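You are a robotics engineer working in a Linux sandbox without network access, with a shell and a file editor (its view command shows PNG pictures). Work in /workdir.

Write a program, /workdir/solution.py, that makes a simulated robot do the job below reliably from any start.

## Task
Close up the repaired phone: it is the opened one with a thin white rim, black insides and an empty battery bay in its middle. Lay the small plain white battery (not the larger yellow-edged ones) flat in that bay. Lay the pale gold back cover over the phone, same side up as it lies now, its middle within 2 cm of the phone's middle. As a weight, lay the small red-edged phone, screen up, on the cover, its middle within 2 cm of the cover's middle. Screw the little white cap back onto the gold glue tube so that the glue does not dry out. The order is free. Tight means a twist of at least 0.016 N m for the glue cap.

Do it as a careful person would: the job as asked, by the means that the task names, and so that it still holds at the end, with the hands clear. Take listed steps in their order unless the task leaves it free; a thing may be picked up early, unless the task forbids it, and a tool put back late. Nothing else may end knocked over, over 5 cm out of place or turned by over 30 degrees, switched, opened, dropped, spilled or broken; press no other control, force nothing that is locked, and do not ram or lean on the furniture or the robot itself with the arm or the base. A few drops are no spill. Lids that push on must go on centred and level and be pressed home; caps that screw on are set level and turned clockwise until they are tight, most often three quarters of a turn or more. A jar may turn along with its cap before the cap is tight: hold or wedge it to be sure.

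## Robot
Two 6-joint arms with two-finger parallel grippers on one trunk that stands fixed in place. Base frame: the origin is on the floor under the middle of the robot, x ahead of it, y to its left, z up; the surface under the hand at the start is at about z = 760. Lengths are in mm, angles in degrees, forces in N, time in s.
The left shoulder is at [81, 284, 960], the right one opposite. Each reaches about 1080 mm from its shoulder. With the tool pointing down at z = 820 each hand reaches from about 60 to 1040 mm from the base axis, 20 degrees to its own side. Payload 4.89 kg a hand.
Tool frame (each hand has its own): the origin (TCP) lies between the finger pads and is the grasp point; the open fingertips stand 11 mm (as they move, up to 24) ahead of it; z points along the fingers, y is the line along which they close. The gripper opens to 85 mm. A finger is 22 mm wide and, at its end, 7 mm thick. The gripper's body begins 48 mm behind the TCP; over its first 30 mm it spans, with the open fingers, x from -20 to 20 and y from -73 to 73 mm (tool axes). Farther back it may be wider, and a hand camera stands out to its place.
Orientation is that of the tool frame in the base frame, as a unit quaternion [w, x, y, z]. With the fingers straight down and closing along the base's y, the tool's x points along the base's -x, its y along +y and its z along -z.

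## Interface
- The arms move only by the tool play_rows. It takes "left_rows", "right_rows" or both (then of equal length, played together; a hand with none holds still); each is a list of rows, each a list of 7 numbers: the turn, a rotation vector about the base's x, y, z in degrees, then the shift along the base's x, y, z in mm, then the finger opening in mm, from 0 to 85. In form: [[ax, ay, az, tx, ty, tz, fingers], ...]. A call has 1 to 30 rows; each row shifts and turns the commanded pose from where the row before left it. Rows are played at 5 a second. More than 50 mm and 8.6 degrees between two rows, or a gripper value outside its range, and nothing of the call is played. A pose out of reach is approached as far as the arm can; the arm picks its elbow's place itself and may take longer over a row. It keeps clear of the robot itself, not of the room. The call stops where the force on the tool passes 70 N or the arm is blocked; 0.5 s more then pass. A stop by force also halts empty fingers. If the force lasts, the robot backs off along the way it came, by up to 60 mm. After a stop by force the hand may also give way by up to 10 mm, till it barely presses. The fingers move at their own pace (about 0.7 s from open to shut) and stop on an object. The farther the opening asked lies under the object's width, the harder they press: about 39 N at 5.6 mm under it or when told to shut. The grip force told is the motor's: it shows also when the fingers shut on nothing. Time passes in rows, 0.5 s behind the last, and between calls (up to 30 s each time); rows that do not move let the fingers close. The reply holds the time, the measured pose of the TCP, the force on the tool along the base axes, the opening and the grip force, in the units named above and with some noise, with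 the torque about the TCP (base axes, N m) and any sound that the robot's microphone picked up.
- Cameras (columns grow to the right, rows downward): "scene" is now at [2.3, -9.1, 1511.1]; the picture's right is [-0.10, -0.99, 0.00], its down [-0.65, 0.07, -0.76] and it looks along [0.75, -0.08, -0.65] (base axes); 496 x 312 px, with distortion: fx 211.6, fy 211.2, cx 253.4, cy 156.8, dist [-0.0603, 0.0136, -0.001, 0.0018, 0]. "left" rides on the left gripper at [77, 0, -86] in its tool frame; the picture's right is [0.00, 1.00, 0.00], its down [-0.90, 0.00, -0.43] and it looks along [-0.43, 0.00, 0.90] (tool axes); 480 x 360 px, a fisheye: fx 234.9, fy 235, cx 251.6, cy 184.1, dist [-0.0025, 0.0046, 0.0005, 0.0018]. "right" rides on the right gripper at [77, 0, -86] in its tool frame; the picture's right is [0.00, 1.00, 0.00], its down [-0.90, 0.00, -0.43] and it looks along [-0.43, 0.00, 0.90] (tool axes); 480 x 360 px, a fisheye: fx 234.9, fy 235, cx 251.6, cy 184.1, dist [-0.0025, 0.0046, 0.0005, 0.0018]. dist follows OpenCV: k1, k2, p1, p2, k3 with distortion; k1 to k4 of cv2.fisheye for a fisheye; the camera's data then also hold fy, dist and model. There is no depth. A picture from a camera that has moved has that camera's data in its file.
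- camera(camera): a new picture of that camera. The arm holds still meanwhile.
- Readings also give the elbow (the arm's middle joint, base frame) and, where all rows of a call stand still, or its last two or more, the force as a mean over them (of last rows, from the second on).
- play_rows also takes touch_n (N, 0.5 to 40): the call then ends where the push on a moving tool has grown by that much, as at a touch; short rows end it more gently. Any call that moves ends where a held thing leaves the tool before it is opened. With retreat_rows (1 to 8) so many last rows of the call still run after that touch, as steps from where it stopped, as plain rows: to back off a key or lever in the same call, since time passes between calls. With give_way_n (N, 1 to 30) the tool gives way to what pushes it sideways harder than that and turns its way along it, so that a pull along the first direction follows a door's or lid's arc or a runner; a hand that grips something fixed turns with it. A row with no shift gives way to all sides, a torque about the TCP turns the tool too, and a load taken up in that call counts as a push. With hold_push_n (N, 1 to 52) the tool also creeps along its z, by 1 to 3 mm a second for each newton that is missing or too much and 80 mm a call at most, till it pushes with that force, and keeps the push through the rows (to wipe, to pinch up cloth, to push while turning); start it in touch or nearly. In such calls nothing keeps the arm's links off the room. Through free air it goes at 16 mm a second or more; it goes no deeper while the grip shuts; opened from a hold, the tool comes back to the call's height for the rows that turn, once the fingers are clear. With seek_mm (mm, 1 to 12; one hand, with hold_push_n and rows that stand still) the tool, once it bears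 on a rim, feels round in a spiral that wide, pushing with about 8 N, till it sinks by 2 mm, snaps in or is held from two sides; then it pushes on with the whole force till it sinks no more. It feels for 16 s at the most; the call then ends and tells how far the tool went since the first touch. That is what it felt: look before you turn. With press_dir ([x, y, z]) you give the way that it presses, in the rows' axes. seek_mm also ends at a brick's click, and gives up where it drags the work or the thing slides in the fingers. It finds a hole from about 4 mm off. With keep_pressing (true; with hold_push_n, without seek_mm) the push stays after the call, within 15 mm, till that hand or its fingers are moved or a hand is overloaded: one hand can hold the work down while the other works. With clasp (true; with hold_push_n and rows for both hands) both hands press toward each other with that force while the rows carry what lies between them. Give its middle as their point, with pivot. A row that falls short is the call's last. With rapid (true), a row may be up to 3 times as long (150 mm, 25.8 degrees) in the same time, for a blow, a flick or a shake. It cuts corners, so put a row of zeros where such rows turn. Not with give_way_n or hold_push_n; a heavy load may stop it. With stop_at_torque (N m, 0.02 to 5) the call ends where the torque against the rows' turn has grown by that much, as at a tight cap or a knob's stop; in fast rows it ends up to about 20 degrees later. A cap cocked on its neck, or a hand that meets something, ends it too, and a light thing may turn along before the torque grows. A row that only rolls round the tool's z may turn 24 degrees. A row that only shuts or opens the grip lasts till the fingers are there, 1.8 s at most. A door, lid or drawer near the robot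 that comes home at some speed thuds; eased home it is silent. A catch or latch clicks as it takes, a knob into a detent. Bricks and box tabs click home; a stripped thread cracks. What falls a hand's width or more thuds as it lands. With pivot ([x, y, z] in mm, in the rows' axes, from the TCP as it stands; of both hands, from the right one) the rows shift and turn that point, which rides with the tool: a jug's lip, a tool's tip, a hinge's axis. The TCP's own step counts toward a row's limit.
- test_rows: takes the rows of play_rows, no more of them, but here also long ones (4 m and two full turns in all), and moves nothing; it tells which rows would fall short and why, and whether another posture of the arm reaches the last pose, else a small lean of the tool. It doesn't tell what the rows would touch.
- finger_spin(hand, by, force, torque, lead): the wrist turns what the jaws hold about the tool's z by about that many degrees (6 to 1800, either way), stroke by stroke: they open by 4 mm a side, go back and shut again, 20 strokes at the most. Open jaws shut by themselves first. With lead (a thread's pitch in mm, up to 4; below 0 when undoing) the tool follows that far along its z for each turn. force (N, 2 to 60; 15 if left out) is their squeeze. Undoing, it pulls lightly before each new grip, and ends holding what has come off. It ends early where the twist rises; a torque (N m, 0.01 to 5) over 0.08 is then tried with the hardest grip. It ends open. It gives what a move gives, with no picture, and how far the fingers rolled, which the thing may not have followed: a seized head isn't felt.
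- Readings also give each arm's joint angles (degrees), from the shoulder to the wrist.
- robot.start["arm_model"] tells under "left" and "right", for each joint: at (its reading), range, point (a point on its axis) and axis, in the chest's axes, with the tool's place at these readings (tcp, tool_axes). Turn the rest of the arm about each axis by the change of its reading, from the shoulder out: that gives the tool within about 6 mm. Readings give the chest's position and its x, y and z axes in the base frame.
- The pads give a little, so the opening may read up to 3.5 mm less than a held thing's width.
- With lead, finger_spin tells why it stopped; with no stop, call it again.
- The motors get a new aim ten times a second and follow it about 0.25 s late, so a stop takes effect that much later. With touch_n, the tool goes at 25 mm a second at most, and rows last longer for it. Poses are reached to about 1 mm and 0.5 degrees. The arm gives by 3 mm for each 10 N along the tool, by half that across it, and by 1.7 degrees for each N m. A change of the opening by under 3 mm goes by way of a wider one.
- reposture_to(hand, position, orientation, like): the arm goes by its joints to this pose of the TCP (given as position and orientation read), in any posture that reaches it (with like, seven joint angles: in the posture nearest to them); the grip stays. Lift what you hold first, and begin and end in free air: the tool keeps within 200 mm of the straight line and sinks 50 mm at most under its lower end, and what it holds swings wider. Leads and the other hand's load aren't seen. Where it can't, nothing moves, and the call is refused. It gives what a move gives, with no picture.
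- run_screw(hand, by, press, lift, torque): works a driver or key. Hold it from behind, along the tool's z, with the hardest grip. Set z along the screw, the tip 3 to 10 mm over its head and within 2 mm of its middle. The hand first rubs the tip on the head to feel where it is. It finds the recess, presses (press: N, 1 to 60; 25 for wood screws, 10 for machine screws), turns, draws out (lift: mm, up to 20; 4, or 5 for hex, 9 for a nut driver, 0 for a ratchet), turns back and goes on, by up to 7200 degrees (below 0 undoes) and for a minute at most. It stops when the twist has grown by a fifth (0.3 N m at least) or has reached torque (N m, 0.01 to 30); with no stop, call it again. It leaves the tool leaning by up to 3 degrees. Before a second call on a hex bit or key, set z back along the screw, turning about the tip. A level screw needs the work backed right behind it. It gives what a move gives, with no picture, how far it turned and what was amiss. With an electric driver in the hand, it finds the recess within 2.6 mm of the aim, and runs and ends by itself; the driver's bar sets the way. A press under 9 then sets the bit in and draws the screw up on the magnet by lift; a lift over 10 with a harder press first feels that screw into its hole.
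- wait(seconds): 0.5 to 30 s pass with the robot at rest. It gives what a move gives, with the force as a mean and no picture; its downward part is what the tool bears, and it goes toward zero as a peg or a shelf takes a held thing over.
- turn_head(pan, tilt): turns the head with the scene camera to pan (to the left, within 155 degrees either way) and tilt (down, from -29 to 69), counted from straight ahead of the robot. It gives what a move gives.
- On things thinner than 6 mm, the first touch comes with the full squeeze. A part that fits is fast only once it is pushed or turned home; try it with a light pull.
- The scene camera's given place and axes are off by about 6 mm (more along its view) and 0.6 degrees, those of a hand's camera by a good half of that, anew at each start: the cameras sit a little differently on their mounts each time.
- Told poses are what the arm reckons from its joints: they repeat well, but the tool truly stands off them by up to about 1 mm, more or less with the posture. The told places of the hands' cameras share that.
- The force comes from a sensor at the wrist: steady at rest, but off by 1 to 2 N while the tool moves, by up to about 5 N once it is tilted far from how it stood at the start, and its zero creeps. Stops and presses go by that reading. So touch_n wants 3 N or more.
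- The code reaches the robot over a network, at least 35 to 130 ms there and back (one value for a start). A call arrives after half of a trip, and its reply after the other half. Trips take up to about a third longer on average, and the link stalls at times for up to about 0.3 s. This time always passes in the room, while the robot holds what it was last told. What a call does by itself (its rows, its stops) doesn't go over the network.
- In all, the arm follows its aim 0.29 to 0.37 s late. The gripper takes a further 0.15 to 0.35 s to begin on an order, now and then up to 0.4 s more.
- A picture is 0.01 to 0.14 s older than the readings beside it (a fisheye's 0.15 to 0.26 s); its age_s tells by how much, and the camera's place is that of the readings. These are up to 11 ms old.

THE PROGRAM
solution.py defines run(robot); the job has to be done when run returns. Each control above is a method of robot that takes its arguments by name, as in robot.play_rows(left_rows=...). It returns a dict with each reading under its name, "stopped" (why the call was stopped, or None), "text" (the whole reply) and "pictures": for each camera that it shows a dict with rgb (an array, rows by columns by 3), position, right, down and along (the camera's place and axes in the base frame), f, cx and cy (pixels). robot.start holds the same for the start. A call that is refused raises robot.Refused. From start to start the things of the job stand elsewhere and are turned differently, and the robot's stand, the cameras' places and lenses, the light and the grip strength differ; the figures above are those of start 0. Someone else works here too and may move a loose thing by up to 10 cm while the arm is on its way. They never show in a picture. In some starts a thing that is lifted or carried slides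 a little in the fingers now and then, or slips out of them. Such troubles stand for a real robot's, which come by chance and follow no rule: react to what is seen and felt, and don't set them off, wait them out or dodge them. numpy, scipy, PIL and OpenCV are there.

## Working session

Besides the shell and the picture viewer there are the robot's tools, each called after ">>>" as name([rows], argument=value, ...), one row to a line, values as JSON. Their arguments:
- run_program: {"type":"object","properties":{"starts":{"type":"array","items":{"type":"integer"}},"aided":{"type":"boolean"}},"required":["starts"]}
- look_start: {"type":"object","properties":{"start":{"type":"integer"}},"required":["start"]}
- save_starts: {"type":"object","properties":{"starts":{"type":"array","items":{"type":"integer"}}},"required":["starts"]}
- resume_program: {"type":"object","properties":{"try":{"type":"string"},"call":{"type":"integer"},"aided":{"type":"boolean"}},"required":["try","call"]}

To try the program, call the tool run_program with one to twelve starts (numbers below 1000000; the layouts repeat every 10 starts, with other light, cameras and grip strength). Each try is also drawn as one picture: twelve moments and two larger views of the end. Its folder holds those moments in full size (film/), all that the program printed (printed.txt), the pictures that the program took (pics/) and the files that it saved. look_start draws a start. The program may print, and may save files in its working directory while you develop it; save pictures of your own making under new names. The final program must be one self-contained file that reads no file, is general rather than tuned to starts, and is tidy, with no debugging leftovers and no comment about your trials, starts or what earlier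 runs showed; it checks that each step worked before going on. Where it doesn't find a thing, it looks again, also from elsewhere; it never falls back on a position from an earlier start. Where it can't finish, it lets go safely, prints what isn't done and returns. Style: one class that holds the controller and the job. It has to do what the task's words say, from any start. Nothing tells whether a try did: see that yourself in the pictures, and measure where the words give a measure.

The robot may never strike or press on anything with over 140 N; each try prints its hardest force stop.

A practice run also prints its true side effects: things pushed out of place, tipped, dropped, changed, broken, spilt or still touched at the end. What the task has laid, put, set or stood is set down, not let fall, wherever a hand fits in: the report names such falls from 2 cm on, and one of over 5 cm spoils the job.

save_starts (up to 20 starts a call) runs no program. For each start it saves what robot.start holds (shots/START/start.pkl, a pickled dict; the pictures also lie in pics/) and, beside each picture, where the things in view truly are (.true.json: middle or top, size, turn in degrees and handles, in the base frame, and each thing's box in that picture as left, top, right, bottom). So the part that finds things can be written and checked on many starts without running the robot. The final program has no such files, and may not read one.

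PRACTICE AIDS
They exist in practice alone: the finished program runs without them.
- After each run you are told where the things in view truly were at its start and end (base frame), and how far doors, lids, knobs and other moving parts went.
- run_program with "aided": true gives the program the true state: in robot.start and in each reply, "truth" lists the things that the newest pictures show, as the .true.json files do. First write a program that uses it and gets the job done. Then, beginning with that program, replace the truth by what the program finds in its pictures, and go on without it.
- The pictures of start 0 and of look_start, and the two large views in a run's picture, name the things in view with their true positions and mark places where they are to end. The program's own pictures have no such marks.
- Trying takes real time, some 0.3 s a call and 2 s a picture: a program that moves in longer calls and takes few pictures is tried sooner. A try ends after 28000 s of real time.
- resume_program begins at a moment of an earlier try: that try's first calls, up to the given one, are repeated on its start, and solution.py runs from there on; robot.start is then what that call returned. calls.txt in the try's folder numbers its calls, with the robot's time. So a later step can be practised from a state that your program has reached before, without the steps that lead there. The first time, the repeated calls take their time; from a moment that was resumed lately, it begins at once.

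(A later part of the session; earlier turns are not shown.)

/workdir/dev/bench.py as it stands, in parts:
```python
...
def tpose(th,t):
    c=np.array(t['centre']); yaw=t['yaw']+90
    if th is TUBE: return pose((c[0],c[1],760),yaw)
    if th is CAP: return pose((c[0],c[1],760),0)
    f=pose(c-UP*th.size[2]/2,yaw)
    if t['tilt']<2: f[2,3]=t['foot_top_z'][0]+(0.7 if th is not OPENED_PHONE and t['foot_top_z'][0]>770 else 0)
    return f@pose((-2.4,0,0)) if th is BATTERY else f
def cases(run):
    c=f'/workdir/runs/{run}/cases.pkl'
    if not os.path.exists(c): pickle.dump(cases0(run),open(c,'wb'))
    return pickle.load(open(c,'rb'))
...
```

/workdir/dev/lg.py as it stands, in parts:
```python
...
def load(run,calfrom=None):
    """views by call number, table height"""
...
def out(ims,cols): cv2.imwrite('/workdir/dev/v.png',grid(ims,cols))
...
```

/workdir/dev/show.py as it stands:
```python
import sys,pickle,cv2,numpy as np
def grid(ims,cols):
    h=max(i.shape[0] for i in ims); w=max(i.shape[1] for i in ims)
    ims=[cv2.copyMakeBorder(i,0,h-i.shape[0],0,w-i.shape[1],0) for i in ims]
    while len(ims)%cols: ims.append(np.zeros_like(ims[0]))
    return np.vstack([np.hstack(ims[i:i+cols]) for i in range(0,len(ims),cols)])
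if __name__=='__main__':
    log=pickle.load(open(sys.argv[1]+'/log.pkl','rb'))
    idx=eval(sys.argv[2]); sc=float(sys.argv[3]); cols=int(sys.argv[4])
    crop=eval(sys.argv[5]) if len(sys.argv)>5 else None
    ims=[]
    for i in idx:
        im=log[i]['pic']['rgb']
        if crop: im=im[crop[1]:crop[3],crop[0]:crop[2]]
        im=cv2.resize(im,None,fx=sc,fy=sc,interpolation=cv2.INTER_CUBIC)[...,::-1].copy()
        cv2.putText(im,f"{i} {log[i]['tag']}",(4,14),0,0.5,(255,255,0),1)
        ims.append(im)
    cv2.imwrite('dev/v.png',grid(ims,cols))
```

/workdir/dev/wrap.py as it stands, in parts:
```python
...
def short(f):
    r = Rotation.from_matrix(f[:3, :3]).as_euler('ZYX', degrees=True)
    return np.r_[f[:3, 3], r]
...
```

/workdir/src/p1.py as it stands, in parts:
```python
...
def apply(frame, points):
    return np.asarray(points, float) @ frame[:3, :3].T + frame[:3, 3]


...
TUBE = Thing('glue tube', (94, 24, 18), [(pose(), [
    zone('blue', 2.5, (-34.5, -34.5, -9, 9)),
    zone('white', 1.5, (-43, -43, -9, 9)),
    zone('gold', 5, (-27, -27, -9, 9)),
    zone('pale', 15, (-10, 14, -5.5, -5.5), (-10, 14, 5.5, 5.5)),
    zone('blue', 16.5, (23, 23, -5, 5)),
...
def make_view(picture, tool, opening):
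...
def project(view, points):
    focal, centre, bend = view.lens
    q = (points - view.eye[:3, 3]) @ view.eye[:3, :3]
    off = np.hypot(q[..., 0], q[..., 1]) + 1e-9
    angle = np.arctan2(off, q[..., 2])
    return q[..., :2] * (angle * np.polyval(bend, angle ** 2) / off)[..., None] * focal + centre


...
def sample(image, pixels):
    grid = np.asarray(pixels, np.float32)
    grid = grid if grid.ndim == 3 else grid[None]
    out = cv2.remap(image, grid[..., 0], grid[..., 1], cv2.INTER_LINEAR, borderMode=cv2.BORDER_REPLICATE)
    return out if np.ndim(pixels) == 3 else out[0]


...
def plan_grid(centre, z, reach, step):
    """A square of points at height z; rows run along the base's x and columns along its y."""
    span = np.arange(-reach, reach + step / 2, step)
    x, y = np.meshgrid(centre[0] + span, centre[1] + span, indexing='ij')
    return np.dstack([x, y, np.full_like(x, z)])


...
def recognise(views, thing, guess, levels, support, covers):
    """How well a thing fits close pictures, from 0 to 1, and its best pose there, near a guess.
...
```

```bash
cd /workdir && sed -n 180,325p src/p1.py; cat dev/ed.py dev/wrap.py dev/build.sh dev/tq.sh dev/t3.py; ls runs | tail -20
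```

```text
BATTERY = Thing('battery', (64, 58, 4), [(pose(), [
    zone('white', 4, (-27, 22, -24, 24)),
    zone('gold', 4, (29.5, 29.5, -14, 25)),
    zone('white', 4, (-28, -28, -25, 25), (-28, 22, -25, -25), (-28, 22, 25, 25)),
    zone('edge', 4, *frame_boxes(32, 29)),
])], np.vstack([
    box(-32, 31.6, -28.8, 28.8, 4, ANY, AVERTED), box(-32, 31.4, -28.8, 28.8, 0, ANY, FACING),
    line((27.7, -26, 4), (27.7, 26, 4), YELLOWER),
]))

COVER = Thing('back cover', (140, 73, 6), [(pose(), [
    zone('pale', 1, (-30, 16, -26, 26)),
    zone('dark', 1, (-55.5, -55.5, -16, 16)),
    zone('beige', 1, (24, 50, -27, 27), (-47, -39, -27, 27), (62, 62, -8, 27)),
    zone('edge', 6, *frame_boxes(70, 36.5)),
])], np.vstack([
    box(-70, 70, -36.5, 36.5, 3, ANY, FACING, 9), faint(box(-70, 70, -36.5, 36.5, 6, ANY, AVERTED, 9)),
    box(-67.7, 67.7, -34.2, 34.2, 2.5, DARKER, (-2, -0.14), 9), box(-59.4, -52, -21.4, 21.4, 1, LIGHTER),
    ring((58.5, -19.5, 1), 4, ANY, count=12),
]), ((0, 0), (67.7, 34.2), 5))

RED_PHONE = Thing('red phone', (114, 62, 10), [(pose(), [
    zone('grey', 10, (-48, 48, -23, 23)),
    zone('dark', 10, *frame_boxes(50, 24.5)),
    zone('reddish', 10, *frame_boxes(57, 31)),
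    zone('edge', 10, *frame_boxes(55, 29)),
])], np.vstack([
    box(-55, 55, -29, 29, 10, REDDER), faint(box(-43.5, 47, -25.3, 25.3, 10, DARKER)),
    faint(line((49.6, -5, 10), (49.6, 5, 10), LIGHTER)), faint(line((51.8, -5, 10), (51.8, 5, 10), DARKER)),
]))

OPENED_PHONE = Thing('opened phone', (148, 75, 7), [(pose(), [
    zone('grey', 7, (-48, 4, 0, 18)),
    zone('dark', 7, (19, 31, -28, 28), (36, 56, -26, -13), (36, 48, 13, 28)),
    zone('beige', 7, (42, 48, -2, 4)),
    zone('dark', 7, (-68, -57, -25, 2)),
    zone('edge', 7, *frame_boxes(72, 35.5)),
])], np.vstack([
    line((18, -35.3, 7), (64, -35.3, 7), LIGHTER), line((64, 35.3, 7), (18, 35.3, 7), LIGHTER),
    line((-66, -35.3, 7), (-54, -35.3, 7), LIGHTER), line((-54, 35.3, 7), (-66, 35.3, 7), LIGHTER),
    line((72, -27, 7), (72, 27, 7), LIGHTER), line((-52.5, -33, 7), (-52.5, 33, 7), LIGHTER),
    box(-68, -57, 7.5, 22.5, 7, DARKER), ring((45, 0.7, 7), 8, DARKER, count=12),
]), ((-18.8, -1), (34, 32), 3))

TUBE = Thing('glue tube', (94, 24, 18), [(pose(), [
    zone('blue', 2.5, (-34.5, -34.5, -9, 9)),
    zone('white', 1.5, (-43, -43, -9, 9)),
    zone('gold', 5, (-27, -27, -9, 9)),
    zone('pale', 15, (-10, 14, -5.5, -5.5), (-10, 14, 5.5, 5.5)),
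    zone('blue', 16.5, (23, 23, -5, 5)),
]), (pose((0, 0, 14), pitch=-8, roll=180), [
    zone('blue', 0, (-34.5, -34.5, -9, 9)),
    zone('white', 0, (-43, -43, -9, 9)),
    zone('gold', 0, (-26, 14, -6, 6)),
    zone('blue', 1, (23, 23, -5, 5)),
])], np.vstack([
    line((-46.7, 12, 1), (-46.7, -12, 1), ANY), line((-39.1, -11, 1), (-39.1, 11, 1), DARKER),
    line((-46, -13.4, 1), (-32, -13, 1), ANY), line((-32, 13, 1), (-46, 13.4, 1), ANY),
    line((-30.2, -9, 3.3), (-30.2, 9, 3.3), YELLOWER, SQUARELY, UP),
    line((-30.2, -9, 0), (-30.2, 9, 0), YELLOWER, SQUARELY, -UP),
    line((-23.8, -6, 6.6), (-23.8, 6, 6.6), PALER, SQUARELY, UP),
    line((-5, 7.6, 12.8), (16, 7, 14.3), PALER, SQUARELY, (0, 0.5, 0.87)),
    line((16, -7, 14.3), (-5, -7.6, 12.8), PALER, SQUARELY, (0, -0.5, 0.87)),
    band((20.4, 0, 9), 8.8, BLUER, AHEAD), band((25.7, 0, 9), 8.8, YELLOWER, AHEAD),
    flanks((12, 0, 9), (25, 0, 9), 9.7, 9.1, ANY), flanks((31, 0, 9), (34, 0, 9), 3.1, 3.1, LIGHTER),
]))

# The tube's shoulder and neck as seen from its tip. The origin is where the cap's rim comes to rest.
NOZZLE = Thing('nozzle', (19, 19, 17), [], np.vstack([
    ring((0, 0, -3.7), 9.1, ANY, count=32),
    ring((0, 0, 0.5), 3.2, LIGHTER, FACING), ring((0, 0, 4), 3.2, LIGHTER, AVERTED),
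]))

CAP = Thing('glue cap', (12, 12, 21), [(pose(), [
    zone('white', 21, (-1.5, 1.5, -1.5, 1.5)),
    zone('vivid', 21, *frame_boxes(21, 21)),
    zone('edge', 21, *frame_boxes(4.2, 4.2)),
]), (pose((-10, 0, 6), pitch=93.4), [
    ('white', np.array([(-4, y, z) for y in (-1.5, 1.5) for z in (3, 8, 13, 18)], float)),
    ('vivid', np.array([(0, y, z) for y in (-11, 11) for z in (0, 7, 14, 21)], float)),
    ('vivid', np.array([(0, y, z) for y in (-4, 0, 4) for z in (-7, 28)], float)),
    ('edge', np.array([(0, y, z) for y in (-5.5, 5.5) for z in (3, 8, 13, 18)], float)),
])], np.vstack([
    ring((0, 0, 21), 4.2, DARKER, SQUARELY, UP), ring((0, 0, 21), 4.2, ANY, FACING),
    ring((0, 0, 0), 6, ANY, FACING),
    flanks((0, 0, 1), (0, 0, 8), 6, 5.7, ANY), flanks((0, 0, 13), (0, 0, 20), 4.6, 4.2, ANY),
]))


# ------------------------------------------------------------------------------------- pictures

# rgb and colour: the picture; eye: the camera's true pose; lens: focal lengths, centre, distortion;
# tool: the pose of the hand that carries the camera.
View = namedtuple('View', 'rgb colour eye lens tool opening')


def colour_map(rgb):
    total = rgb.sum(axis=2) + 30.0
    return np.dstack([rgb.mean(axis=2), 300 * (rgb[..., 0] - rgb[..., 1]) / total,
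                      300 * (rgb[..., 1] - rgb[..., 2]) / total])


def make_view(picture, tool, opening):
    eye = np.eye(4)
    axes = np.array([picture['right'], picture['down'], picture['along']], float).T
    eye[:3, :3] = Rotation.from_matrix(axes).as_matrix()
    eye[:3, 3] = picture['position']
    lens = (np.array([picture['f'], picture['fy']]), np.array([picture['cx'], picture['cy']]),
            np.r_[np.asarray(picture['dist'], float)[3::-1], 1.0])
    rgb = cv2.GaussianBlur(np.asarray(picture['rgb'], np.float32), (0, 0), 0.6)
    return View(rgb, colour_map(rgb), eye, lens, tool, opening)


def nudge(six):
    """The pose for a shift and a rotation vector."""
    out = np.eye(4)
    out[:3, :3] = Rotation.from_rotvec(six[3:6], degrees=True).as_matrix()
    out[:3, 3] = six[:3]
    return out


def project(view, points):
    focal, centre, bend = view.lens
    q = (points - view.eye[:3, 3]) @ view.eye[:3, :3]
    off = np.hypot(q[..., 0], q[..., 1]) + 1e-9
    angle = np.arctan2(off, q[..., 2])
    return q[..., :2] * (angle * np.polyval(bend, angle ** 2) / off)[..., None] * focal + centre


def on_level(view, pixels, z):
    """Where the rays through these pixels meet the height z."""
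    focal, centre, bend = view.lens
    flat = (pixels - centre) / focal
    angle = bent = np.linalg.norm(flat, axis=-1, keepdims=True)
    for _ in range(5):
        angle = bent / np.polyval(bend, angle ** 2)
    rays = np.concatenate([unit(flat) * np.sin(angle), np.cos(angle)], axis=-1) @ view.eye[:3, :3].T
    return view.eye[:3, 3] + rays * ((z - view.eye[2, 3]) / rays[..., 2:])


def sample(image, pixels):
    grid = np.asarray(pixels, np.float32)
    grid = grid if grid.ndim == 3 else grid[None]
    out = cv2.remap(image, grid[..., 0], grid[..., 1], cv2.INTER_LINEAR, borderMode=cv2.BORDER_REPLICATE)
    return out if np.ndim(pixels) == 3 else out[0]
class Ed:
    def __init__(s,p): s.p=p; s.s=open(p).read()
    def __call__(s,a,b):
        assert s.s.count(a)==1,(s.s.count(a),a)
        s.s=s.s.replace(a,b); open(s.p,'w').write(s.s)
p1=Ed('/workdir/src/p1.py'); p2=Ed('/workdir/src/p2.py')


# ======== DEV WRAPPER
import pickle, time, traceback
np.set_printoptions(precision=1, suppress=True, linewidth=200)
DBG = []
def dbg(*a):
    DBG.append(' '.join(str(x) for x in a))
def short(f):
    r = Rotation.from_matrix(f[:3, :3]).as_euler('ZYX', degrees=True)
    return np.r_[f[:3, 3], r]
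class Proxy:
    def __init__(s, robot):
        s.r = robot; s.start = robot.start; s.Refused = robot.Refused; s.log = [('start', {}, robot.start)]
    def __getattr__(s, name):
        f = getattr(s.r, name)
        def g(**kw):
            try: rep = f(**kw)
            except s.Refused as e:
                s.log.append((name, kw, str(e))); raise
            s.log.append((name, kw, rep))
            if 'leant' in rep.get('text', '') or 'struck' in rep.get('text', ''): dbg('  LEANT', [l for l in rep['text'].split('\n') if 'leant' in l or 'struck' in l])
            if rep.get('stopped') and 'as much as was asked' not in rep['stopped']: dbg(f'  [{len(s.log)-1}] t={rep.get("t")} {name}: {rep["stopped"][:90]}', rep.get('fingers rolled', ''))
            return rep
        return g
def trace(name, show):
    f = globals()[name]
    def g(*a, **k):
        out = f(*a, **k); dbg(show(out, *a, **k)); return out
    globals()[name] = g
def tracem(name, show):
    f = getattr(Job, name)
    def g(self, *a, **k):
        try: out = f(self, *a, **k)
        except Trouble as t:
            dbg(f'[{len(self.robot.log)-1}] {name} TROUBLE {t}'); raise
        dbg(f'[{len(self.robot.log)-1}]', show(self, out, *a, **k)); return out
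    setattr(Job, name, g)
trace('recognise', lambda o, v, th, *a: f'  recognise {th.name} {o[0]:.2f} {short(o[1])}')
trace('calibrate', lambda o, *a: f'  calibrate {short(o[0])} {o[1]:.1f} {o[2]}')
_fit = fit
def fit(views, thing, guess, slack, covers=(), reach=6.0):
    out = _fit(views, thing, guess, slack, covers, reach)
    import sys
    who = sys._getframe(1).f_code.co_name
    if who not in ('recognise', 'candidates', '<genexpr>', '<listcomp>', 'fit_about'): dbg(f'  fit in {who} {thing.name} met {out[1]:.2f} d={short(relative(guess, out[0]))}')
    return out
trace('fit_about', lambda o, v, th, g, *a: f'  about {th.name} met {o[1]:.2f} d={short(relative(g, o[0]))}')
tracem('find_borders', lambda s, o: f'borders {short(s.mat_edge)[:4]} {short(s.curtain)[:4]} {short(s.table_edge)[:4]}')
tracem('pick', lambda s, o, h, th, f, g: f'picked {th.name} {h} {short(g.tool)} open {s.readings[h+"_opening"]} F {s.readings[h+"_gripper_force"]} tool {short(s.tool(h))}')
tracem('lower', lambda s, o, h, d, *a: f'lower {d:.1f} {o} z={s.tool(h)[2,3]:.1f} tips={s.tool(h)[2,3]-fingertip(s.readings[h+"_opening"]):.1f} F={s.readings[h+"_force"]}')
tracem('set_down', lambda s, o, h, g: f'set down goal {short(g)}')
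tracem('survey', lambda s, o: 'survey ' + ' '.join(f'{k}{short(v)[:4]}' for k, v in s.places.items()))
tracem('feel_table', lambda s, o, *a: f'table felt {o:.1f}')
tracem('find_neck', lambda s, o, *a: f'neck {o[:3,3]}')
def run(robot):
    p = Proxy(robot); t = time.process_time()
    job = Job(p)
    try:
        if 'SETUP' in globals(): SETUP(job)
        else: job.run()
    except Exception:
        print(traceback.format_exc()[-900:])
    print(f'calls {len(p.log)} t {job.readings["t"]} cpu {time.process_time()-t:.0f}')
    open('dbg.txt', 'w').write('\n'.join(DBG) + '\n')
    if not globals().get('REPLAY'): pickle.dump(p.log, open('log.pkl', 'wb'))
tracem('feel_down', lambda s, o, h, th, f, g: f'rise {o[1]:.1f} least {s.least_rise(th, f @ g.tool, g):.1f} opening {g.opening}')
tracem('push_battery', lambda s, o, *a: f'pushed {np.array(a)}')
#!/bin/bash
# build.sh final | dev [extra.py]
cd /workdir
if [ "$1" = final ]; then cat src/p1.py src/p2.py > solution.py; else cat src/p1.py src/p2.py dev/wrap.py $2 > solution.py; fi
python3 -c "import ast;ast.parse(open('solution.py').read())" && wc -l solution.py
#!/bin/bash
# compact trace: tq.sh RUN a b
python3 /workdir/dev/tr.py $1 $2 $3 | grep -vE "${4:-about|lower|fit in|rise}" | awk '/TRUE/{l=$0;next} {if(l!="")print l; l=""; print}' | cut -c1-140
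from lg import *
for run in sys.argv[1].split(','):
    log=pickle.load(open(f'/workdir/runs/{run}/log.pkl','rb')); 
    idx=[i for i,l in enumerate(log) if l[0]=='finger_spin']
    show=sorted({j for i in idx for j in (i-2,i-1,i) if log[j][0]!='camera'})
    print(run)
    for i in show:
        n,kw,rep=log[i]; t={x['name']:x for x in rep.get('truth') or []}
        print(' ',i,n[:6],'L',rep['left_opening'],rep['left_gripper_force'],'T',rep['left_torque'][2],'R',rep['right_opening'],rep['right_gripper_force'],'T',rep['right_torque'][2],'z',rep['right_position'][2],'F',rep['right_force'][2],rep.get('fingers rolled',''),[(k[5:],v['yaw'],v['tilt'],v['foot_top_z'][1]) for k,v in t.items() if k.startswith('glue')])
    del log
010_start24
010_start25
010_start26
010_start27
010_start28
010_start29
011_start0
012_start0
013_start0
014_start0
014_start2
014_start9
015_start32
015_start33
015_start34
015_start39
016_start21
016_start27
016_start32
016_start33
```

```bash
cd /workdir && cat dev/lg.py dev/tr.py; python3 dev/t3.py 016_start32,016_start27,016_start21,016_start33 2>&1 | cut -c1-220 | head -70
```

```text
import sys,os,pickle; sys.path[:0]=['/workdir/dev','/workdir/src']
import numpy as np
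exec(open('/workdir/src/p1.py').read()+open('/workdir/src/p2.py').read())
from show import grid
np.set_printoptions(precision=1,suppress=True,linewidth=200)
def short(f): return np.r_[f[:3,3],Rotation.from_matrix(f[:3,:3]).as_euler('ZYX',degrees=True)]
def toolof(rd,h):
    w,x,y,z=rd[h+'_orientation']; o=pose(rd[h+'_position']); o[:3,:3]=Rotation.from_quat((x,y,z,w)).as_matrix(); return o
class Lazy:
    def __init__(s): s.d={}; s.m={}
    def __contains__(s,i): return i in s.d
    def __iter__(s): return iter(s.d)
    def tool(s,i): return s.d[i][1]
    def raw(s,i): return make_view(*s.d[i][:3])
    def __getitem__(s,i):
        v=s.raw(i); return v._replace(eye=v.eye@s.m[s.d[i][3]])
def load(run,calfrom=None):
    """views by call number, table height"""
    log=pickle.load(open(f'/workdir/runs/{run}/log.pkl','rb')); rd={}; V=Lazy()
    for i,(name,kw,rep) in enumerate(log):
        if isinstance(rep,str): continue
        if name=='camera':
            h=kw['camera']; V.d[i]=(rep['pictures'][h],toolof(rd,h),rd[h+'_opening'],h)
        else: rd.update(rep)
    c=f'/workdir/runs/{calfrom or run}/cal.pkl'
    if os.path.exists(c): C=pickle.load(open(c,'rb'))
    else:
        C={h:calibrate([V.raw(i) for i in [i for i in V if V.d[i][3]==h][:5]],(620,y),760.3,0.3) for h,y in (('right',-80),('left',220))}; pickle.dump(C,open(c,'wb'))
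    V.m={h:C[h][0] for h in C}
    return V,np.mean([c[1] for c in C.values()]),log
def overlay(v,thing,frame,sc=4,covers=(),pad=12):
    pts,n,tg,st=find_edges(v,thing.edges,frame,covers,1.0); px=project(v,apply(frame,pts))
    lo=np.maximum(px.min(0)-pad,0).astype(int); hi=(px.max(0)+pad).astype(int)
    im=cv2.resize(v.rgb[lo[1]:hi[1],lo[0]:hi[0]],None,fx=sc,fy=sc,interpolation=cv2.INTER_CUBIC).clip(0,255).astype(np.uint8)[...,::-1].copy()
    for p,t,s in zip(px,tg,st):
        a=tuple(((p-lo+.5)*sc).astype(int)); b=tuple(((t-lo+.5)*sc).astype(int))
        cv2.circle(im,a,1,(0,255,0) if s>0.03 else (255,0,255),-1)
        if s>0.03: cv2.line(im,a,b,(255,255,0),1)
    return im
def pic(v,sc=1,label=''):
    im=cv2.resize(v.rgb,None,fx=sc,fy=sc,interpolation=cv2.INTER_CUBIC).clip(0,255).astype(np.uint8)[...,::-1].copy(); cv2.putText(im,str(label),(4,16),0,.6,(255,255,0),2); return im
def out(ims,cols): cv2.imwrite('/workdir/dev/v.png',grid(ims,cols))
if __name__=='__main__':
    V,z,log=load(sys.argv[1]); idx=eval(sys.argv[2]); idx=[i for i in idx if i in V]
    out([pic(V[i],float(sys.argv[3]),i) for i in idx],int(sys.argv[4]))
"""dbg.txt merged with truth of aided runs: tr.py RUN from to"""
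import sys,pickle,re
run=sys.argv[1]; a,b=int(sys.argv[2]),int(sys.argv[3])
log=pickle.load(open(f'/workdir/runs/{run}/log.pkl','rb'))
N={'spare battery':'bat','back cover':'cov','opened phone':'opn','phone':'red','glue tube':'tub','glue cap':'cap'}
last={}; ev={}
for i,(n,kw,rep) in enumerate(log):
    if isinstance(rep,dict) and rep.get('truth'):
        for t in rep['truth']:
            if t.get('name') in N:
                k=N[t['name']]; v='[%d,%d z%d-%d y%d t%d]'%(*t['centre'][:2],*t.get('foot_top_z',(0,0)),t['yaw'],t['tilt'])
                if last.get(k)!=v: ev.setdefault(i,[]).append(f'{k}{v}'); last[k]=v
cur=0; done=set()
for l in open(f'/workdir/runs/{run}/dbg.txt'):
    m=re.search(r'\[(\d+)\] ',l[:12])
    if m: cur=int(m.group(1))
    if m:
        for i in sorted(ev):
            if i<=cur and i not in done:
                done.add(i)
                if a<=i<=b: print(f'    TRUE[{i}]',' '.join(ev[i]))
    if a<=cur<=b: print(re.sub(r' +',' ',l.rstrip())[:150])
016_start32
  251 play_r L 22.4 16.6 T 1.38 R 9.7 12.3 T 0.01 z 913.9 F 1.9  [('tube', 138.0, 1, 897.0), ('cap', -158.0, 1, 904.0)]
  252 play_r L 22.4 16.3 T 1.33 R 9.2 11.8 T 0.02 z 912.5 F 3.4  [('tube', 138.0, 0, 896.0), ('cap', 18.0, 0, 903.0)]
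  253 finger L 21.9 14.3 T 1.45 R 15.7 0.0 T 0.0 z 911.4 F 0.9 354.0 [('tube', 125.0, 2, 896.0), ('cap', 9.0, 2, 901.0)]
  254 finger L 20.8 10.9 T 1.33 R 16.5 0.1 T 0.01 z 911.5 F 0.6 7.0 [('tube', 115.0, 2, 896.0), ('cap', 1.0, 2, 901.0)]
016_start27
  162 play_r L 22.4 11.9 T -0.12 R 9.2 12.8 T 0.0 z 916.9 F 0.9  [('tube', 138.0, 1, 898.0), ('cap', 66.0, 1, 905.0)]
  163 play_r L 22.4 12.1 T -0.15 R 9.2 13.3 T 0.01 z 916.2 F 1.4  [('tube', 138.0, 1, 898.0), ('cap', -117.0, 1, 904.0)]
  164 finger L 20.7 8.8 T -0.13 R 16.3 0.0 T 0.0 z 915.3 F 0.0 379.0 [('tube', 114.0, 1, 897.0), ('cap', -139.0, 1, 903.0)]
  165 finger L 17.2 0.0 T -0.14 R 15.1 0.1 T 0.01 z 914.9 F 0.4 48.0 [('tube', 58.0, 2, 854.0), ('cap', 166.0, 2, 859.0)]
  386 play_r L 22.4 12.2 T -0.13 R 9.5 13.7 T 0.01 z 914.9 F 0.6  [('tube', 139.0, 0, 899.0), ('cap', -113.0, 0, 904.0)]
  387 play_r L 22.4 12.0 T -0.17 R 9.5 8.2 T 0.06 z 913.9 F 2.7  [('tube', 139.0, 0, 898.0), ('cap', -114.0, 0, 903.0)]
  388 finger L 22.4 11.4 T -0.17 R 15.6 0.0 T 0.0 z 914.1 F 0.2 1.0 [('tube', 132.0, 0, 898.0), ('cap', -118.0, 0, 904.0)]
016_start21
  157 play_r L 22.4 16.6 T 0.06 R 9.6 11.9 T 0.01 z 914.7 F 0.0  [('tube', 139.0, 2, 898.0), ('cap', 70.0, 2, 905.0)]
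  158 play_r L 22.4 16.7 T 0.01 R 9.6 11.6 T -0.01 z 913.4 F 2.3  [('tube', 139.0, 2, 897.0), ('cap', -115.0, 2, 904.0)]
  159 finger L 22.4 14.7 T 0.12 R 16.4 0.1 T 0.01 z 913.0 F -0.4 351.0 [('tube', 127.0, 2, 898.0), ('cap', -121.0, 2, 902.0)]
  160 finger L 21.3 12.0 T 0.27 R 15.6 0.0 T -0.02 z 913.1 F -0.2 6.0 [('tube', 116.0, 3, 898.0), ('cap', -130.0, 3, 902.0)]
016_start33
  331 play_r L 22.4 18.1 T 0.2 R 9.7 15.1 T -0.01 z 914.0 F 0.8  [('tube', 138.0, 1, 897.0), ('cap', -113.0, 1, 904.0)]
  332 play_r L 22.4 19.0 T 0.27 R 9.7 14.3 T -0.01 z 913.0 F 2.5  [('tube', 138.0, 1, 897.0), ('cap', 64.0, 1, 903.0)]
  333 finger L 20.5 12.5 T 0.28 R 15.6 0.1 T -0.01 z 911.1 F 0.3 365.0 [('tube', 111.0, 2, 897.0), ('cap', 42.0, 2, 902.0)]
  334 finger L 17.2 0.0 T 0.26 R 15.6 0.1 T -0.01 z 910.8 F 0.0 42.0 [('tube', 74.0, 2, 853.0), ('cap', 4.0, 1, 858.0)]
```

```bash
cd /workdir && for r in 016_start32 016_start27 016_start21 016_start33 015_start34 015_start39 014_start0 014_start2 014_start9; do echo $r; grep picked runs/$r/dbg.txt | sed -E 's/\[[^]]*\]//g; s/ +/ /g' | sort | uniq | cut -c1-60 | tr '\n' ';'; echo; done; ls runs/016_start33; cat runs/016_start33/printed.txt | head -30
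```

```text
016_start32
 picked back cover left open 73.2 F 27.7 tool ; picked battery left open 58.1 F 27.1 tool ; picked glue cap right open 10.0 F 15.4 tool ; picked glue cap right open 9.7 F 12.6 tool ; picked glue tube left open 22.4 F 17.1 tool ; picked glue tube left open 22.4 F 18.9 tool ; picked red phone left open 62.1 F 30.4 tool ; picked red phone left open 62.1 F 30.9 tool ;
016_start27
 picked back cover left open 73.3 F 20.6 tool ; picked battery left open 58.0 F 20.6 tool ; picked glue cap right open 9.5 F 12.9 tool ; picked glue tube left open 22.4 F 11.9 tool ; picked glue tube left open 22.4 F 12.3 tool ; picked red phone left open 62.1 F 20.3 tool ;
016_start21
 picked back cover left open 73.3 F 26.0 tool ; picked battery left open 58.0 F 28.9 tool ; picked glue cap right open 9.6 F 11.7 tool ; picked glue tube left open 22.9 F 17.0 tool ; picked red phone left open 62.4 F 28.3 tool ;
016_start33
 picked back cover left open 73.3 F 31.5 tool ; picked battery left open 58.1 F 30.6 tool ; picked battery left open 58.1 F 30.7 tool ; picked glue cap right open 9.7 F 11.4 tool ; picked glue cap right open 9.7 F 13.0 tool ; picked glue cap right open 9.7 F 15.0 tool ; picked glue cap right open 9.7 F 20.2 tool ; picked glue tube left open 22.4 F 18.1 tool ; picked glue tube left open 22.9 F 18.5 tool ; picked red phone left open 62.0 F 31.7 tool ;
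015_start34
 picked back cover left open 72.9 F 25.6 tool ; picked battery left open 58.0 F 24.8 tool ; picked glue cap right open 9.7 F 16.2 tool ; picked glue tube left open 22.3 F 16.4 tool ; picked red phone left open 62.1 F 25.7 tool ;
015_start39
 picked back cover left open 72.8 F 30.5 tool ; picked battery left open 58.0 F 30.2 tool ; picked battery left open 58.0 F 30.3 tool ; picked glue cap right open 10.4 F 17.2 tool ; picked glue tube left open 22.4 F 17.8 tool ; picked glue tube left open 22.4 F 18.1 tool ; picked red phone left open 62.0 F 30.7 tool ;
014_start0
 picked back cover left open 72.8 F 38.3 tool ; picked battery left open 58.0 F 38.4 tool ; picked glue cap right open 10.3 F 23.4 tool ; picked glue tube left open 22.3 F 23.4 tool ; picked red phone left open 61.9 F 37.9 tool ;
014_start2

014_start9
 picked glue cap right open 10.6 F 11.2 tool ; picked glue cap right open 10.6 F 12.2 tool ; picked glue cap right open 9.9 F 26.7 tool ; picked glue tube left open 22.4 F 18.8 tool ; picked glue tube left open 22.4 F 19.0 tool ; picked glue tube left open 22.4 F 19.3 tool ;
calls.txt
dbg.txt
film
film.png
log.pkl
pics
printed.txt
solution.py
The battery slipped out of the fingers.
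The glue cap slipped out of the fingers.
The glue cap slipped out of the fingers.
While letting go, the right hand cannot get to its pose.
The glue tube slipped out of the fingers.
The glue cap was not found.
The glue cap was not found.
The glue cap was not found.
The glue cap was not found.
The glue cap was not found.
Not done: capping the glue tube.
calls 964 t 1660.0 cpu 174
```

```bash
cd /workdir
cat > dev/x1.py <<'E'
def SETUP(job):
    r = job.robot
    def show(tag, rep):
        t = {x['name']: x for x in rep.get('truth') or []}
        print(tag, 'L', rep['left_opening'], rep['left_gripper_force'], 'R', rep['right_opening'], rep['right_gripper_force'], 'T', rep['right_torque'][2], rep.get('fingers rolled', ''), (rep['stopped'] or '')[:25], [(k[5:], v['yaw'], v['tilt'], v['foot_top_z'][1]) for k, v in t.items() if k.startswith('glue')])
    show('hold', r.play_rows(left_rows=[[0,0,0,0,0,0,10]]*2))
    for i in range(4):
        show('spin', r.finger_spin(hand='right', by=540, force=10, torque=0.03, lead=1))
    print(r.log[-1][2]['text'][:600])
E
dev/build.sh dev dev/x1.py; sed -n 160,166p runs/016_start27/calls.txt | cut -c1-150
```

```text
1580 solution.py
160 312.9 s play_rows
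161 314.4 s play_rows
162 318.9 s play_rows
163 324.2 s play_rows
164 363.4 s finger_spin
165 378.4 s finger_spin
166 380.2 s play_rows
```

>>> resume_program(try="016_start27", call=163, aided=true)

```text
start 27: the program ran to its end; ended at 398 s after 5 calls; force stops 0; side effects: glue tube was pushed out of place; glue tube is still touched; picture: runs/017_start27/film.png
truly, at the start (base frame, mm): spare battery middle [589.0, 187.0, 762.0], turned -32.0 degrees; battery bay top [855.0, 176.0, 776.0], turned -90.0 degrees; back cover middle [563.0, 45.0, 763.0], turned -90.0 degrees; opened phone middle [874.0, 177.0, 776.0], turned -90.0 degrees; phone middle [602.0, -47.0, 765.0], turned -90.0 degrees; glue tube middle [719.0, -53.0, 769.0], turned -45.0 degrees; glue cap middle [720.0, -180.0, 771.0], turned -90.0 degrees; wallet flap middle [939.0, -255.0, 773.0], turned to 0.0 degrees (shut 178.0, open 0.0); screw dish middle [715.0, -525.0, 767.0], turned -90.0 degrees; bit wallet middle [945.0, -152.0, 778.0], turned -93.0 degrees; speaker module middle [811.0, 177.0, 778.0], turned -90.0 degrees; screwdriver middle [849.0, 275.0, 775.0], turned -155.0 degrees; opening strip middle [879.0, 19.0, 772.0], turned -85.0 degrees; temperature dial middle [813.0, -628.0, 790.0], turned to 0.0 degrees (shut 0.0, open 120.0); board cover middle [918.0, 177.0, 778.0], turned -90.0 degrees; tweezer leg middle [889.0, 67.0, 776.0], turned to -0.0 degrees (shut 0.0, open 3.0)
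truly, at the end (base frame, mm): spare battery middle [857.0, 176.0, 778.0], turned -89.0 degrees; battery bay top [855.0, 176.0, 776.0], turned -90.0 degrees; back cover middle [874.0, 175.0, 783.0], turned -90.0 degrees; opened phone middle [874.0, 177.0, 776.0], turned -90.0 degrees; phone middle [874.0, 175.0, 786.0], turned -89.0 degrees; glue tube middle [576.0, 38.0, 851.0], turned 138.0 degrees; glue cap middle [577.0, 37.0, 892.0], turned -114.0 degrees; speaker module middle [811.0, 177.0, 778.0], turned -90.0 degrees; opening strip middle [879.0, 19.0, 772.0], turned -85.0 degrees; screwdriver middle [849.0, 275.0, 775.0], turned -155.0 degrees; board cover middle [918.0, 177.0, 778.0], turned -90.0 degrees; flat bit middle [914.0, -154.0, 776.0], turned -93.0 degrees; cross bit middle [915.0, -162.0, 776.0], turned -93.0 degrees; star bit middle [913.0, -169.0, 776.0], turned -93.0 degrees; flat bit middle [913.0, -177.0, 776.0], turned -93.0 degrees; cross bit middle [914.0, -184.0, 776.0], turned -93.0 degrees
truly, parts that move: wallet flap turns from 178 (shut) to 0 (open) degrees: 0 at the start, 0 to 0 on the way, 0 at the end; temperature dial turns from 0 (shut) to 120 (open) degrees: 0 at the start, 0 to 0 on the way, 0 at the end; tweezer leg turns from 0 (shut) to 3 (open) degrees: -0 at the start, -0 to -0 on the way, -0 at the end
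hold L 22.4 20.0 R 9.2 13.0 T 0.0   [('tube', 138.0, 1, 898.0), ('cap', -117.0, 1, 904.0)]
spin L 22.4 20.3 R 16.8 0.0 T 0.0 352.0 the twist at the wrist ro [('tube', 138.0, 1, 898.0), ('cap', -114.0, 1, 903.0)]
spin L 22.4 20.2 R 15.6 0.0 T 0.01 0.0 the twist at the wrist ro [('tube', 138.0, 1, 898.0), ('cap', -114.0, 1, 903.0)]
spin L 22.4 20.2 R 15.6 0.1 T 0.0 1.0 the twist at the wrist ro [('tube', 138.0, 1, 898.0), ('cap', -114.0, 1, 903.0)]
spin L 22.4 20.1 R 15.6 0.0 T 0.01 1.0 the twist at the wrist ro [('tube', 138.0, 1, 898.0), ('cap', -114.0, 1, 903.0)]
t: 397.9
left_position: [586.5, 50.1, 860.1]
left_orientation: [0.644, 0.301, -0.636, 0.3]
left_force: [3.4, 3.2, 2.2]
left_mean force: [3.48, 3.31, 2.18]
left_torque: [0.28, -0.27, -0.09]
left_opening: 22.4
left_gripper_force: 20.1
left_joint angles: [4.2, 59.8, 0.0, 63.7, 32.6, 35.6, -0.3]
left_elbow: [426.0, 385.9, 1174.1]
right_position: [577.2, 37.2, 914.5]
right_orientation: [-0.001, -0.305, 0.952, -0.003]
right_force: [-0.4, 0.3, 0.5]
right_mean force: [-0.35, 0.05, 0.49]
right_torque: [-0.03, -0.04, 0.01]
right_opening: 15.6
right_gripper_force: 0.0
right_joint angles: [30.4, 31.6, 0.0
calls 6 t 324.2 cpu 0
```

```bash
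cd /workdir && cat dev/bench.py; grep -n "recognise glue" runs/016_start33/dbg.txt | sed -n 1,40p | cut -c1-120
```

```text
"""offline recognise bench on aided runs: bench.py run[,run] [names]"""
from lg import *
import multiprocessing as mp
N={'spare battery':BATTERY,'back cover':COVER,'opened phone':OPENED_PHONE,'phone':RED_PHONE,'glue tube':TUBE,'glue cap':CAP}
def tpose(th,t):
    c=np.array(t['centre']); yaw=t['yaw']+90
    if th is TUBE: return pose((c[0],c[1],760),yaw)
    if th is CAP: return pose((c[0],c[1],760),0)
    f=pose(c-UP*th.size[2]/2,yaw)
    if t['tilt']<2: f[2,3]=t['foot_top_z'][0]+(0.7 if th is not OPENED_PHONE and t['foot_top_z'][0]>770 else 0)
    return f@pose((-2.4,0,0)) if th is BATTERY else f
def cases(run):
    c=f'/workdir/runs/{run}/cases.pkl'
    if not os.path.exists(c): pickle.dump(cases0(run),open(c,'wb'))
    return pickle.load(open(c,'rb'))
def cases0(run):
    V,z,log=load(run); last={}; out=[]; seen=set()
    for i,(n,kw,rep) in enumerate(log):
        if not isinstance(rep,dict): continue
        for t in rep.get('truth') or []:
            if t.get('name') in N and (t['name']!='phone' or t['size'][0]==62): last[t['name']]=t
        if n=='camera' and i-2 in V and i>30 and V.d[i][2]>80:
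            d=relative(V.tool(i-2),V.tool(i))[:3,3]
            if np.abs(d-(25,-60,0)).max()<4:
                spot=apply(V.tool(i),(20,30,72))
                key=(tuple((spot[:2]/25).round()),round(yaw_of(V.tool(i))/40),str([(k,t['centre']) for k,t in last.items() if np.hypot(*(spot[:2]-t['centre'][:2]))<130]))
                if key not in seen: seen.add(key); out.append((i,[(V.d[j],V.m[V.d[j][3]]) for j in (i-2,i)],spot,dict(last),z))
    return out
def one(a):
    run,(i,views,spot,last,z),names=a; rows=[]
    views=[make_view(*d[:3]) for d,m in views]; views=[v._replace(eye=v.eye@m[1]) for v,m in zip(views,a[1][1])]
    for k,th in N.items():
        if k not in last or (names and th.name.split()[-1] not in names and th.name.split()[0] not in names): continue
        t=last[k]; f=tpose(th,t); d=np.hypot(*(spot[:2]-t['centre'][:2]))
        cov=[(N[o],tpose(N[o],u)) for o,u in last.items() if o!=k and N[o] in (BATTERY,COVER,RED_PHONE) and u['centre'][2]>t['centre'][2]+1]
        levels=[z,z+12]+({BATTERY.name:[z+16,z+19],COVER.name:[z+19.5],RED_PHONE.name:[z+20.5]}.get(th.name,[]))
        if d<45:
            g=shifted(f,(1,-1,0))
            s,p=recognise(views,th,g,levels,cov); e=corners(th,p).mean(0)-t['centre']+(p[:3,0]*2.4 if th is BATTERY else 0)
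            over=[o.name[:3] for o,u in cov if apart(u,f)<70]
            rows.append(f'T {th.name:12s} {s:.2f} {run[4:]}:{i} e={e} yaw{wrap(heading(p[:3,0])-t["yaw"]-90):.0f} tilt {tilt(p):.0f}/{t["tilt"]} {over or ""}')
        elif d>220 and names:
            s,p=recognise(views,th,pose(spot),levels,cov)
            if s>0.4: rows.append(f'F {th.name:12s} {s:.2f} {run[4:]}:{i} {short(p)}')
    return rows
if __name__=='__main__':
    names=sys.argv[2].split(',') if len(sys.argv)>2 else None
    jobs=[(r,c,names) for r in sys.argv[1].split(',') for c in cases(r)]
    cv2.setNumThreads(1)
    with mp.Pool(2) as P: rows=sum(P.map(one,jobs,1),[])
    print(len(jobs),'cases'); print('\n'.join(r.replace('  ',' ') for r in sorted(rows)))
269:  recognise glue tube 0.78 [ 669.6 -103.8  760.5   45.3    0.     0. ]
286:  recognise glue cap 0.94 [ 670.8 -230.   760.3 -161.3    0.     0. ]
308:  recognise glue cap 0.32 [ 631.  -152.7  755.7   90.    -0.     0. ]
325:  recognise glue cap 0.93 [ 640.9 -236.6  760.5   53.6    0.     0. ]
342:  recognise glue cap 0.93 [ 642.1 -237.   760.5   18.3    0.     0. ]
351:  recognise glue tube 0.84 [ 669.4 -103.7  760.3   45.1    0.     0. ]
368:  recognise glue cap 0.92 [ 642.2 -237.1  760.5   18.3    0.     0. ]
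399:  recognise glue cap 0.30 [467.2  11.6 763.8 -23.9  86.6 180. ]
416:  recognise glue cap 0.14 [369.2  24.  760.6 -30.8   0.    0. ]
433:  recognise glue cap 0.74 [ 551.2 -238.9  764.2   83.8   86.6  180. ]
444:  recognise glue tube 0.81 [ 671.4 -102.9  760.3   45.5    0.     0. ]
461:  recognise glue cap 0.87 [ 551.6 -239.4  763.5   83.8   86.6  180. ]
478:  recognise glue tube 0.82 [ 671.4 -102.8  760.4   45.2    0.     0. ]
495:  recognise glue cap 0.88 [ 560.5 -218.8  760.3  -90.2    0.     0. ]
527:  recognise glue tube 0.73 [477.9  58.  760.3 164.4   0.    0. ]
540:  recognise glue tube 0.79 [478.1  57.4 760.4 163.8   0.    0. ]
553:  recognise glue tube 0.79 [478.1  57.4 760.4 163.8   0.    0. ]
570:  recognise glue cap 0.21 [744.8 -71.5 772.   72.    0.   -0. ]
587:  recognise glue cap 0.18 [ 751.7 -135.   756.6   36.     0.2    0.1]
604:  recognise glue cap 0.24 [ 496.    36.5  790.2 -114.    86.7  179.9]
621:  recognise glue cap 0.42 [448.7  66.8 769.9 -12.1  86.6 180. ]
638:  recognise glue cap 0.22 [459.8  69.2 780.9 150.   -0.1   0.1]
655:  recognise glue cap 0.20 [447.2  64.3 760.5   6.    0.    0. ]
672:  recognise glue cap 0.19 [748.7  92.8 779.3  47.4   0.    0. ]
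689:  recognise glue cap 0.15 [753.4 159.4 770.6  42.   -0.    0.1]
706:  recognise glue cap 0.53 [448.8  67.7 770.2 -12.1  86.6 180. ]
723:  recognise glue cap 0.39 [ 502.3   36.5  779.3 -114.    86.6 -179.9]
740:  recognise glue cap 0.37 [451.1  60.1 773.9  66.    0.    0.1]
757:  recognise glue cap 0.34 [508.9  46.5 777.5  48.    0.1   0.2]
774:  recognise glue cap 0.31 [433.6  72.1 760.6  61.8   0.    0. ]
791:  recognise glue cap 0.37 [ 504.8   36.1  780.4 -120.    86.5 -179.9]
808:  recognise glue cap 0.52 [448.4  65.4 769.6 -18.   86.6 180. ]
825:  recognise glue cap 0.42 [ 502.3   36.3  779.4 -114.    86.6 -179.9]
842:  recognise glue cap 0.42 [ 515.2   30.3  781.2  -96.    86.6 -179.7]
859:  recognise glue cap 0.38 [509.5  41.5 772.4  42.   -0.   -0. ]
876:  recognise glue cap 0.37 [433.   71.  755.7  42.   -0.2  -0.6]
893:  recognise glue cap 0.40 [445.8  61.9 775.2  66.   -0.    0. ]
908:  recognise glue tube 0.68 [477.4  58.3 760.4 164.3   0.    0. ]
925:  recognise glue cap 0.08 [745.1 -55.2 765.7  54.    0.    0. ]
942:  recognise glue cap 0.22 [735.7  22.  781.6  30.    0.1   0.1]
```

```bash
cd /workdir && cat > dev/tubes.py <<'E'
"""collect close-up pairs of the lying tube -> dev/tubes.pkl"""
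from bench import *
import glob
def one(a):
    run,(i,views,spot,last,z)=a
    vs=[make_view(*d[:3]) for d,m in views]; vs=[v._replace(eye=v.eye@m[1]) for v,m in zip(vs,views)]
    t=last['glue tube']; s,p=recognise(vs,TUBE,tpose(TUBE,t),[z,z+17],lambda f:z,[])
    capped='glue cap' in last and np.linalg.norm(np.subtract(t['centre'],last['glue cap']['centre']))<52
    return run,i,views,s,p,capped,t['tilt']
if __name__=='__main__':
    jobs=[]
    for r in ['015_start32','015_start33','015_start34','015_start39','016_start21','016_start27','016_start32','016_start33']:
        for c in cases(r):
            i,views,spot,last,z=c
            if 'glue tube' in last and np.hypot(*(spot[:2]-last['glue tube']['centre'][:2]))<30 and last['glue tube']['centre'][2]<790: jobs.append((r,c))
    cv2.setNumThreads(1)
    with mp.Pool(2) as P: rows=P.map(one,jobs,1)
    pickle.dump(rows,open('/workdir/dev/tubes.pkl','wb'))
    for r in rows: print(r[0],r[1],'%.2f'%r[3],short(r[4]),r[5],r[6])
E
cd dev && python3 tubes.py
```

```text
015_start32 465 0.76 [ 768.5 -102.7  758.9   44.5    0.     0. ] False 90
015_start32 522 0.74 [ 768.  -107.2  758.8   41.2    0.     0. ] True 90
015_start33 1046 0.71 [ 669.1 -103.8  759.7   45.4    0.     0. ] False 90
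015_start33 1092 0.77 [ 671.4 -102.7  759.7   46.1    0.     0. ] False 90
015_start33 1149 0.67 [ 671.  -102.5  760.9   45.2   -3.     3.4] False 90
015_start33 1173 0.71 [ 670.8 -102.4  759.7   45.6    0.     0. ] False 90
015_start33 1227 0.48 [ 595.3   40.6  773.9 -156.9   -8.   180. ] True 82
015_start33 1242 0.75 [ 595.2   41.7  772.  -153.6   -7.2  167.1] True 82
015_start33 1285 0.49 [ 592.3   42.8  771.7 -154.4   -4.8 -173.1] True 82
015_start33 1321 0.68 [475.   11.4 773.9 174.5  -8.  180. ] True 82
015_start33 1369 0.74 [ 571.7   51.   759.8 -157.5    0.     0. ] True 90
015_start33 1385 0.80 [ 572.3   51.3  759.8 -156.9    0.     0. ] True 90
015_start33 1415 0.66 [ 604.1  -39.8  759.8 -135.8    0.     0. ] True 90
015_start33 1455 0.69 [ 670.4 -105.2  759.8   43.2    0.     0. ] True 90
015_start34 1451 0.81 [ 669.7 -103.2  758.4   44.7    0.     0. ] False 90
015_start34 1503 0.82 [ 671.2 -103.9  758.4   44.6    0.     0. ] True 90
015_start39 161 0.64 [769.5  -2.2 758.6  44.6   0.    0. ] False 90
015_start39 213 0.82 [508.8  59.3 757.  135.3   0.8  -2.8] True 90
015_start39 260 0.81 [769.7  -3.9 758.7  41.8   0.    0. ] True 90
016_start21 121 0.85 [ 719.5 -103.7  757.6   45.3   -0.3   -1.6] False 90
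016_start21 176 0.71 [ 722.4 -106.4  759.3   44.     0.     0. ] True 90
016_start27 125 0.81 [719.2 -52.8 759.4  45.4   0.    0. ] False 90
016_start27 177 0.88 [530.   61.  759.6 148.3   0.    0. ] True 90
016_start27 193 0.89 [530.1  61.1 759.7 148.3   0.    0. ] True 90
016_start27 197 0.82 [529.8  61.6 759.5 148.2   0.    0. ] True 90
016_start27 205 0.88 [530.1  61.  759.5 148.5   0.    0. ] True 90
016_start27 289 0.69 [529.9  61.5 759.5 148.5   0.    0. ] True 90
016_start27 309 0.79 [529.7  61.6 759.5 148.2   0.    0. ] True 90
016_start27 313 0.60 [530.1  61.7 759.6 147.7   0.    0. ] True 90
016_start27 347 0.84 [529.9  61.3 759.6 148.5   0.    0. ] True 90
016_start27 402 0.78 [720.3 -52.9 759.6  44.9   0.    0. ] True 90
016_start32 165 0.86 [ 768.2 -103.3  759.2   44.3    0.     0. ] False 90
016_start32 215 0.75 [ 763.6 -107.8  759.4   44.4    0.     0. ] False 90
016_start32 270 0.82 [ 769.1 -107.5  759.2   40.5    0.     0. ] True 90
016_start33 157 0.70 [ 669.4 -103.7  759.6   45.3    0.     0. ] False 90
016_start33 197 0.79 [ 669.1 -103.5  759.5   44.8    0.     0. ] False 90
016_start33 267 0.81 [ 671.1 -102.8  759.5   45.4    0.     0. ] False 90
016_start33 346 0.78 [477.9  57.6 759.5 163.7   0.    0. ] True 90
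016_start33 362 0.77 [477.7  57.7 759.6 164.6   0.    0. ] True 90
016_start33 366 0.86 [477.9  57.5 759.7 163.9   0.    0. ] True 90
016_start33 404 0.70 [477.9  57.9 759.6 164.1   0.    0. ] True 90
016_start33 408 0.72 [477.2  58.1 759.5 164.4   0.    0. ] True 90
016_start33 420 0.72 [478.   57.8 759.5 164.1   0.    0. ] True 90
016_start33 424 0.68 [477.4  58.1 759.6 164.5   0.    0. ] True 90
016_start33 462 0.69 [478.1  57.7 759.5 164.    0.    0. ] True 90
016_start33 466 0.68 [477.4  58.  759.5 164.2   0.    0. ] True 90
016_start33 494 0.55 [476.9  57.8 759.5 163.9   0.    0. ] True 90
016_start33 530 0.82 [477.3  57.5 759.6 163.6   0.    0. ] True 90
016_start33 592 0.78 [477.2  57.4 759.4 163.7   0.    0. ] True 90
016_start33 608 0.81 [477.9  57.8 759.7 164.6   0.    0. ] True 90
016_start33 714 0.66 [477.5  58.1 759.6 164.3   0.    0. ] True 90
```

```bash
cd /workdir/dev && cat > t4.py <<'E'
from lg import *
rows=pickle.load(open('tubes.pkl','rb')); ims=[]
def vs(views): return [make_view(*d[:3])._replace(eye=make_view(*d[:3]).eye@m) for d,m in views]
for k,(run,i,views,s,p,capped,t) in enumerate(rows):
    if run=='016_start33' and i>410 or run=='016_start27' and 180<i<400: continue
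    v=vs(views)[1]
    g=plan_grid((38,0),9,20,0.3); im=sample(v.rgb,project(v,apply(p,g))).clip(0,255).astype(np.uint8)[...,::-1].copy()
    cv2.putText(im,f'{k} {int(capped)}',(2,12),0,.45,(255,255,0),1); ims.append(im)
out(ims,8)
E
python3 t4.py
```

```text
(no output)
```

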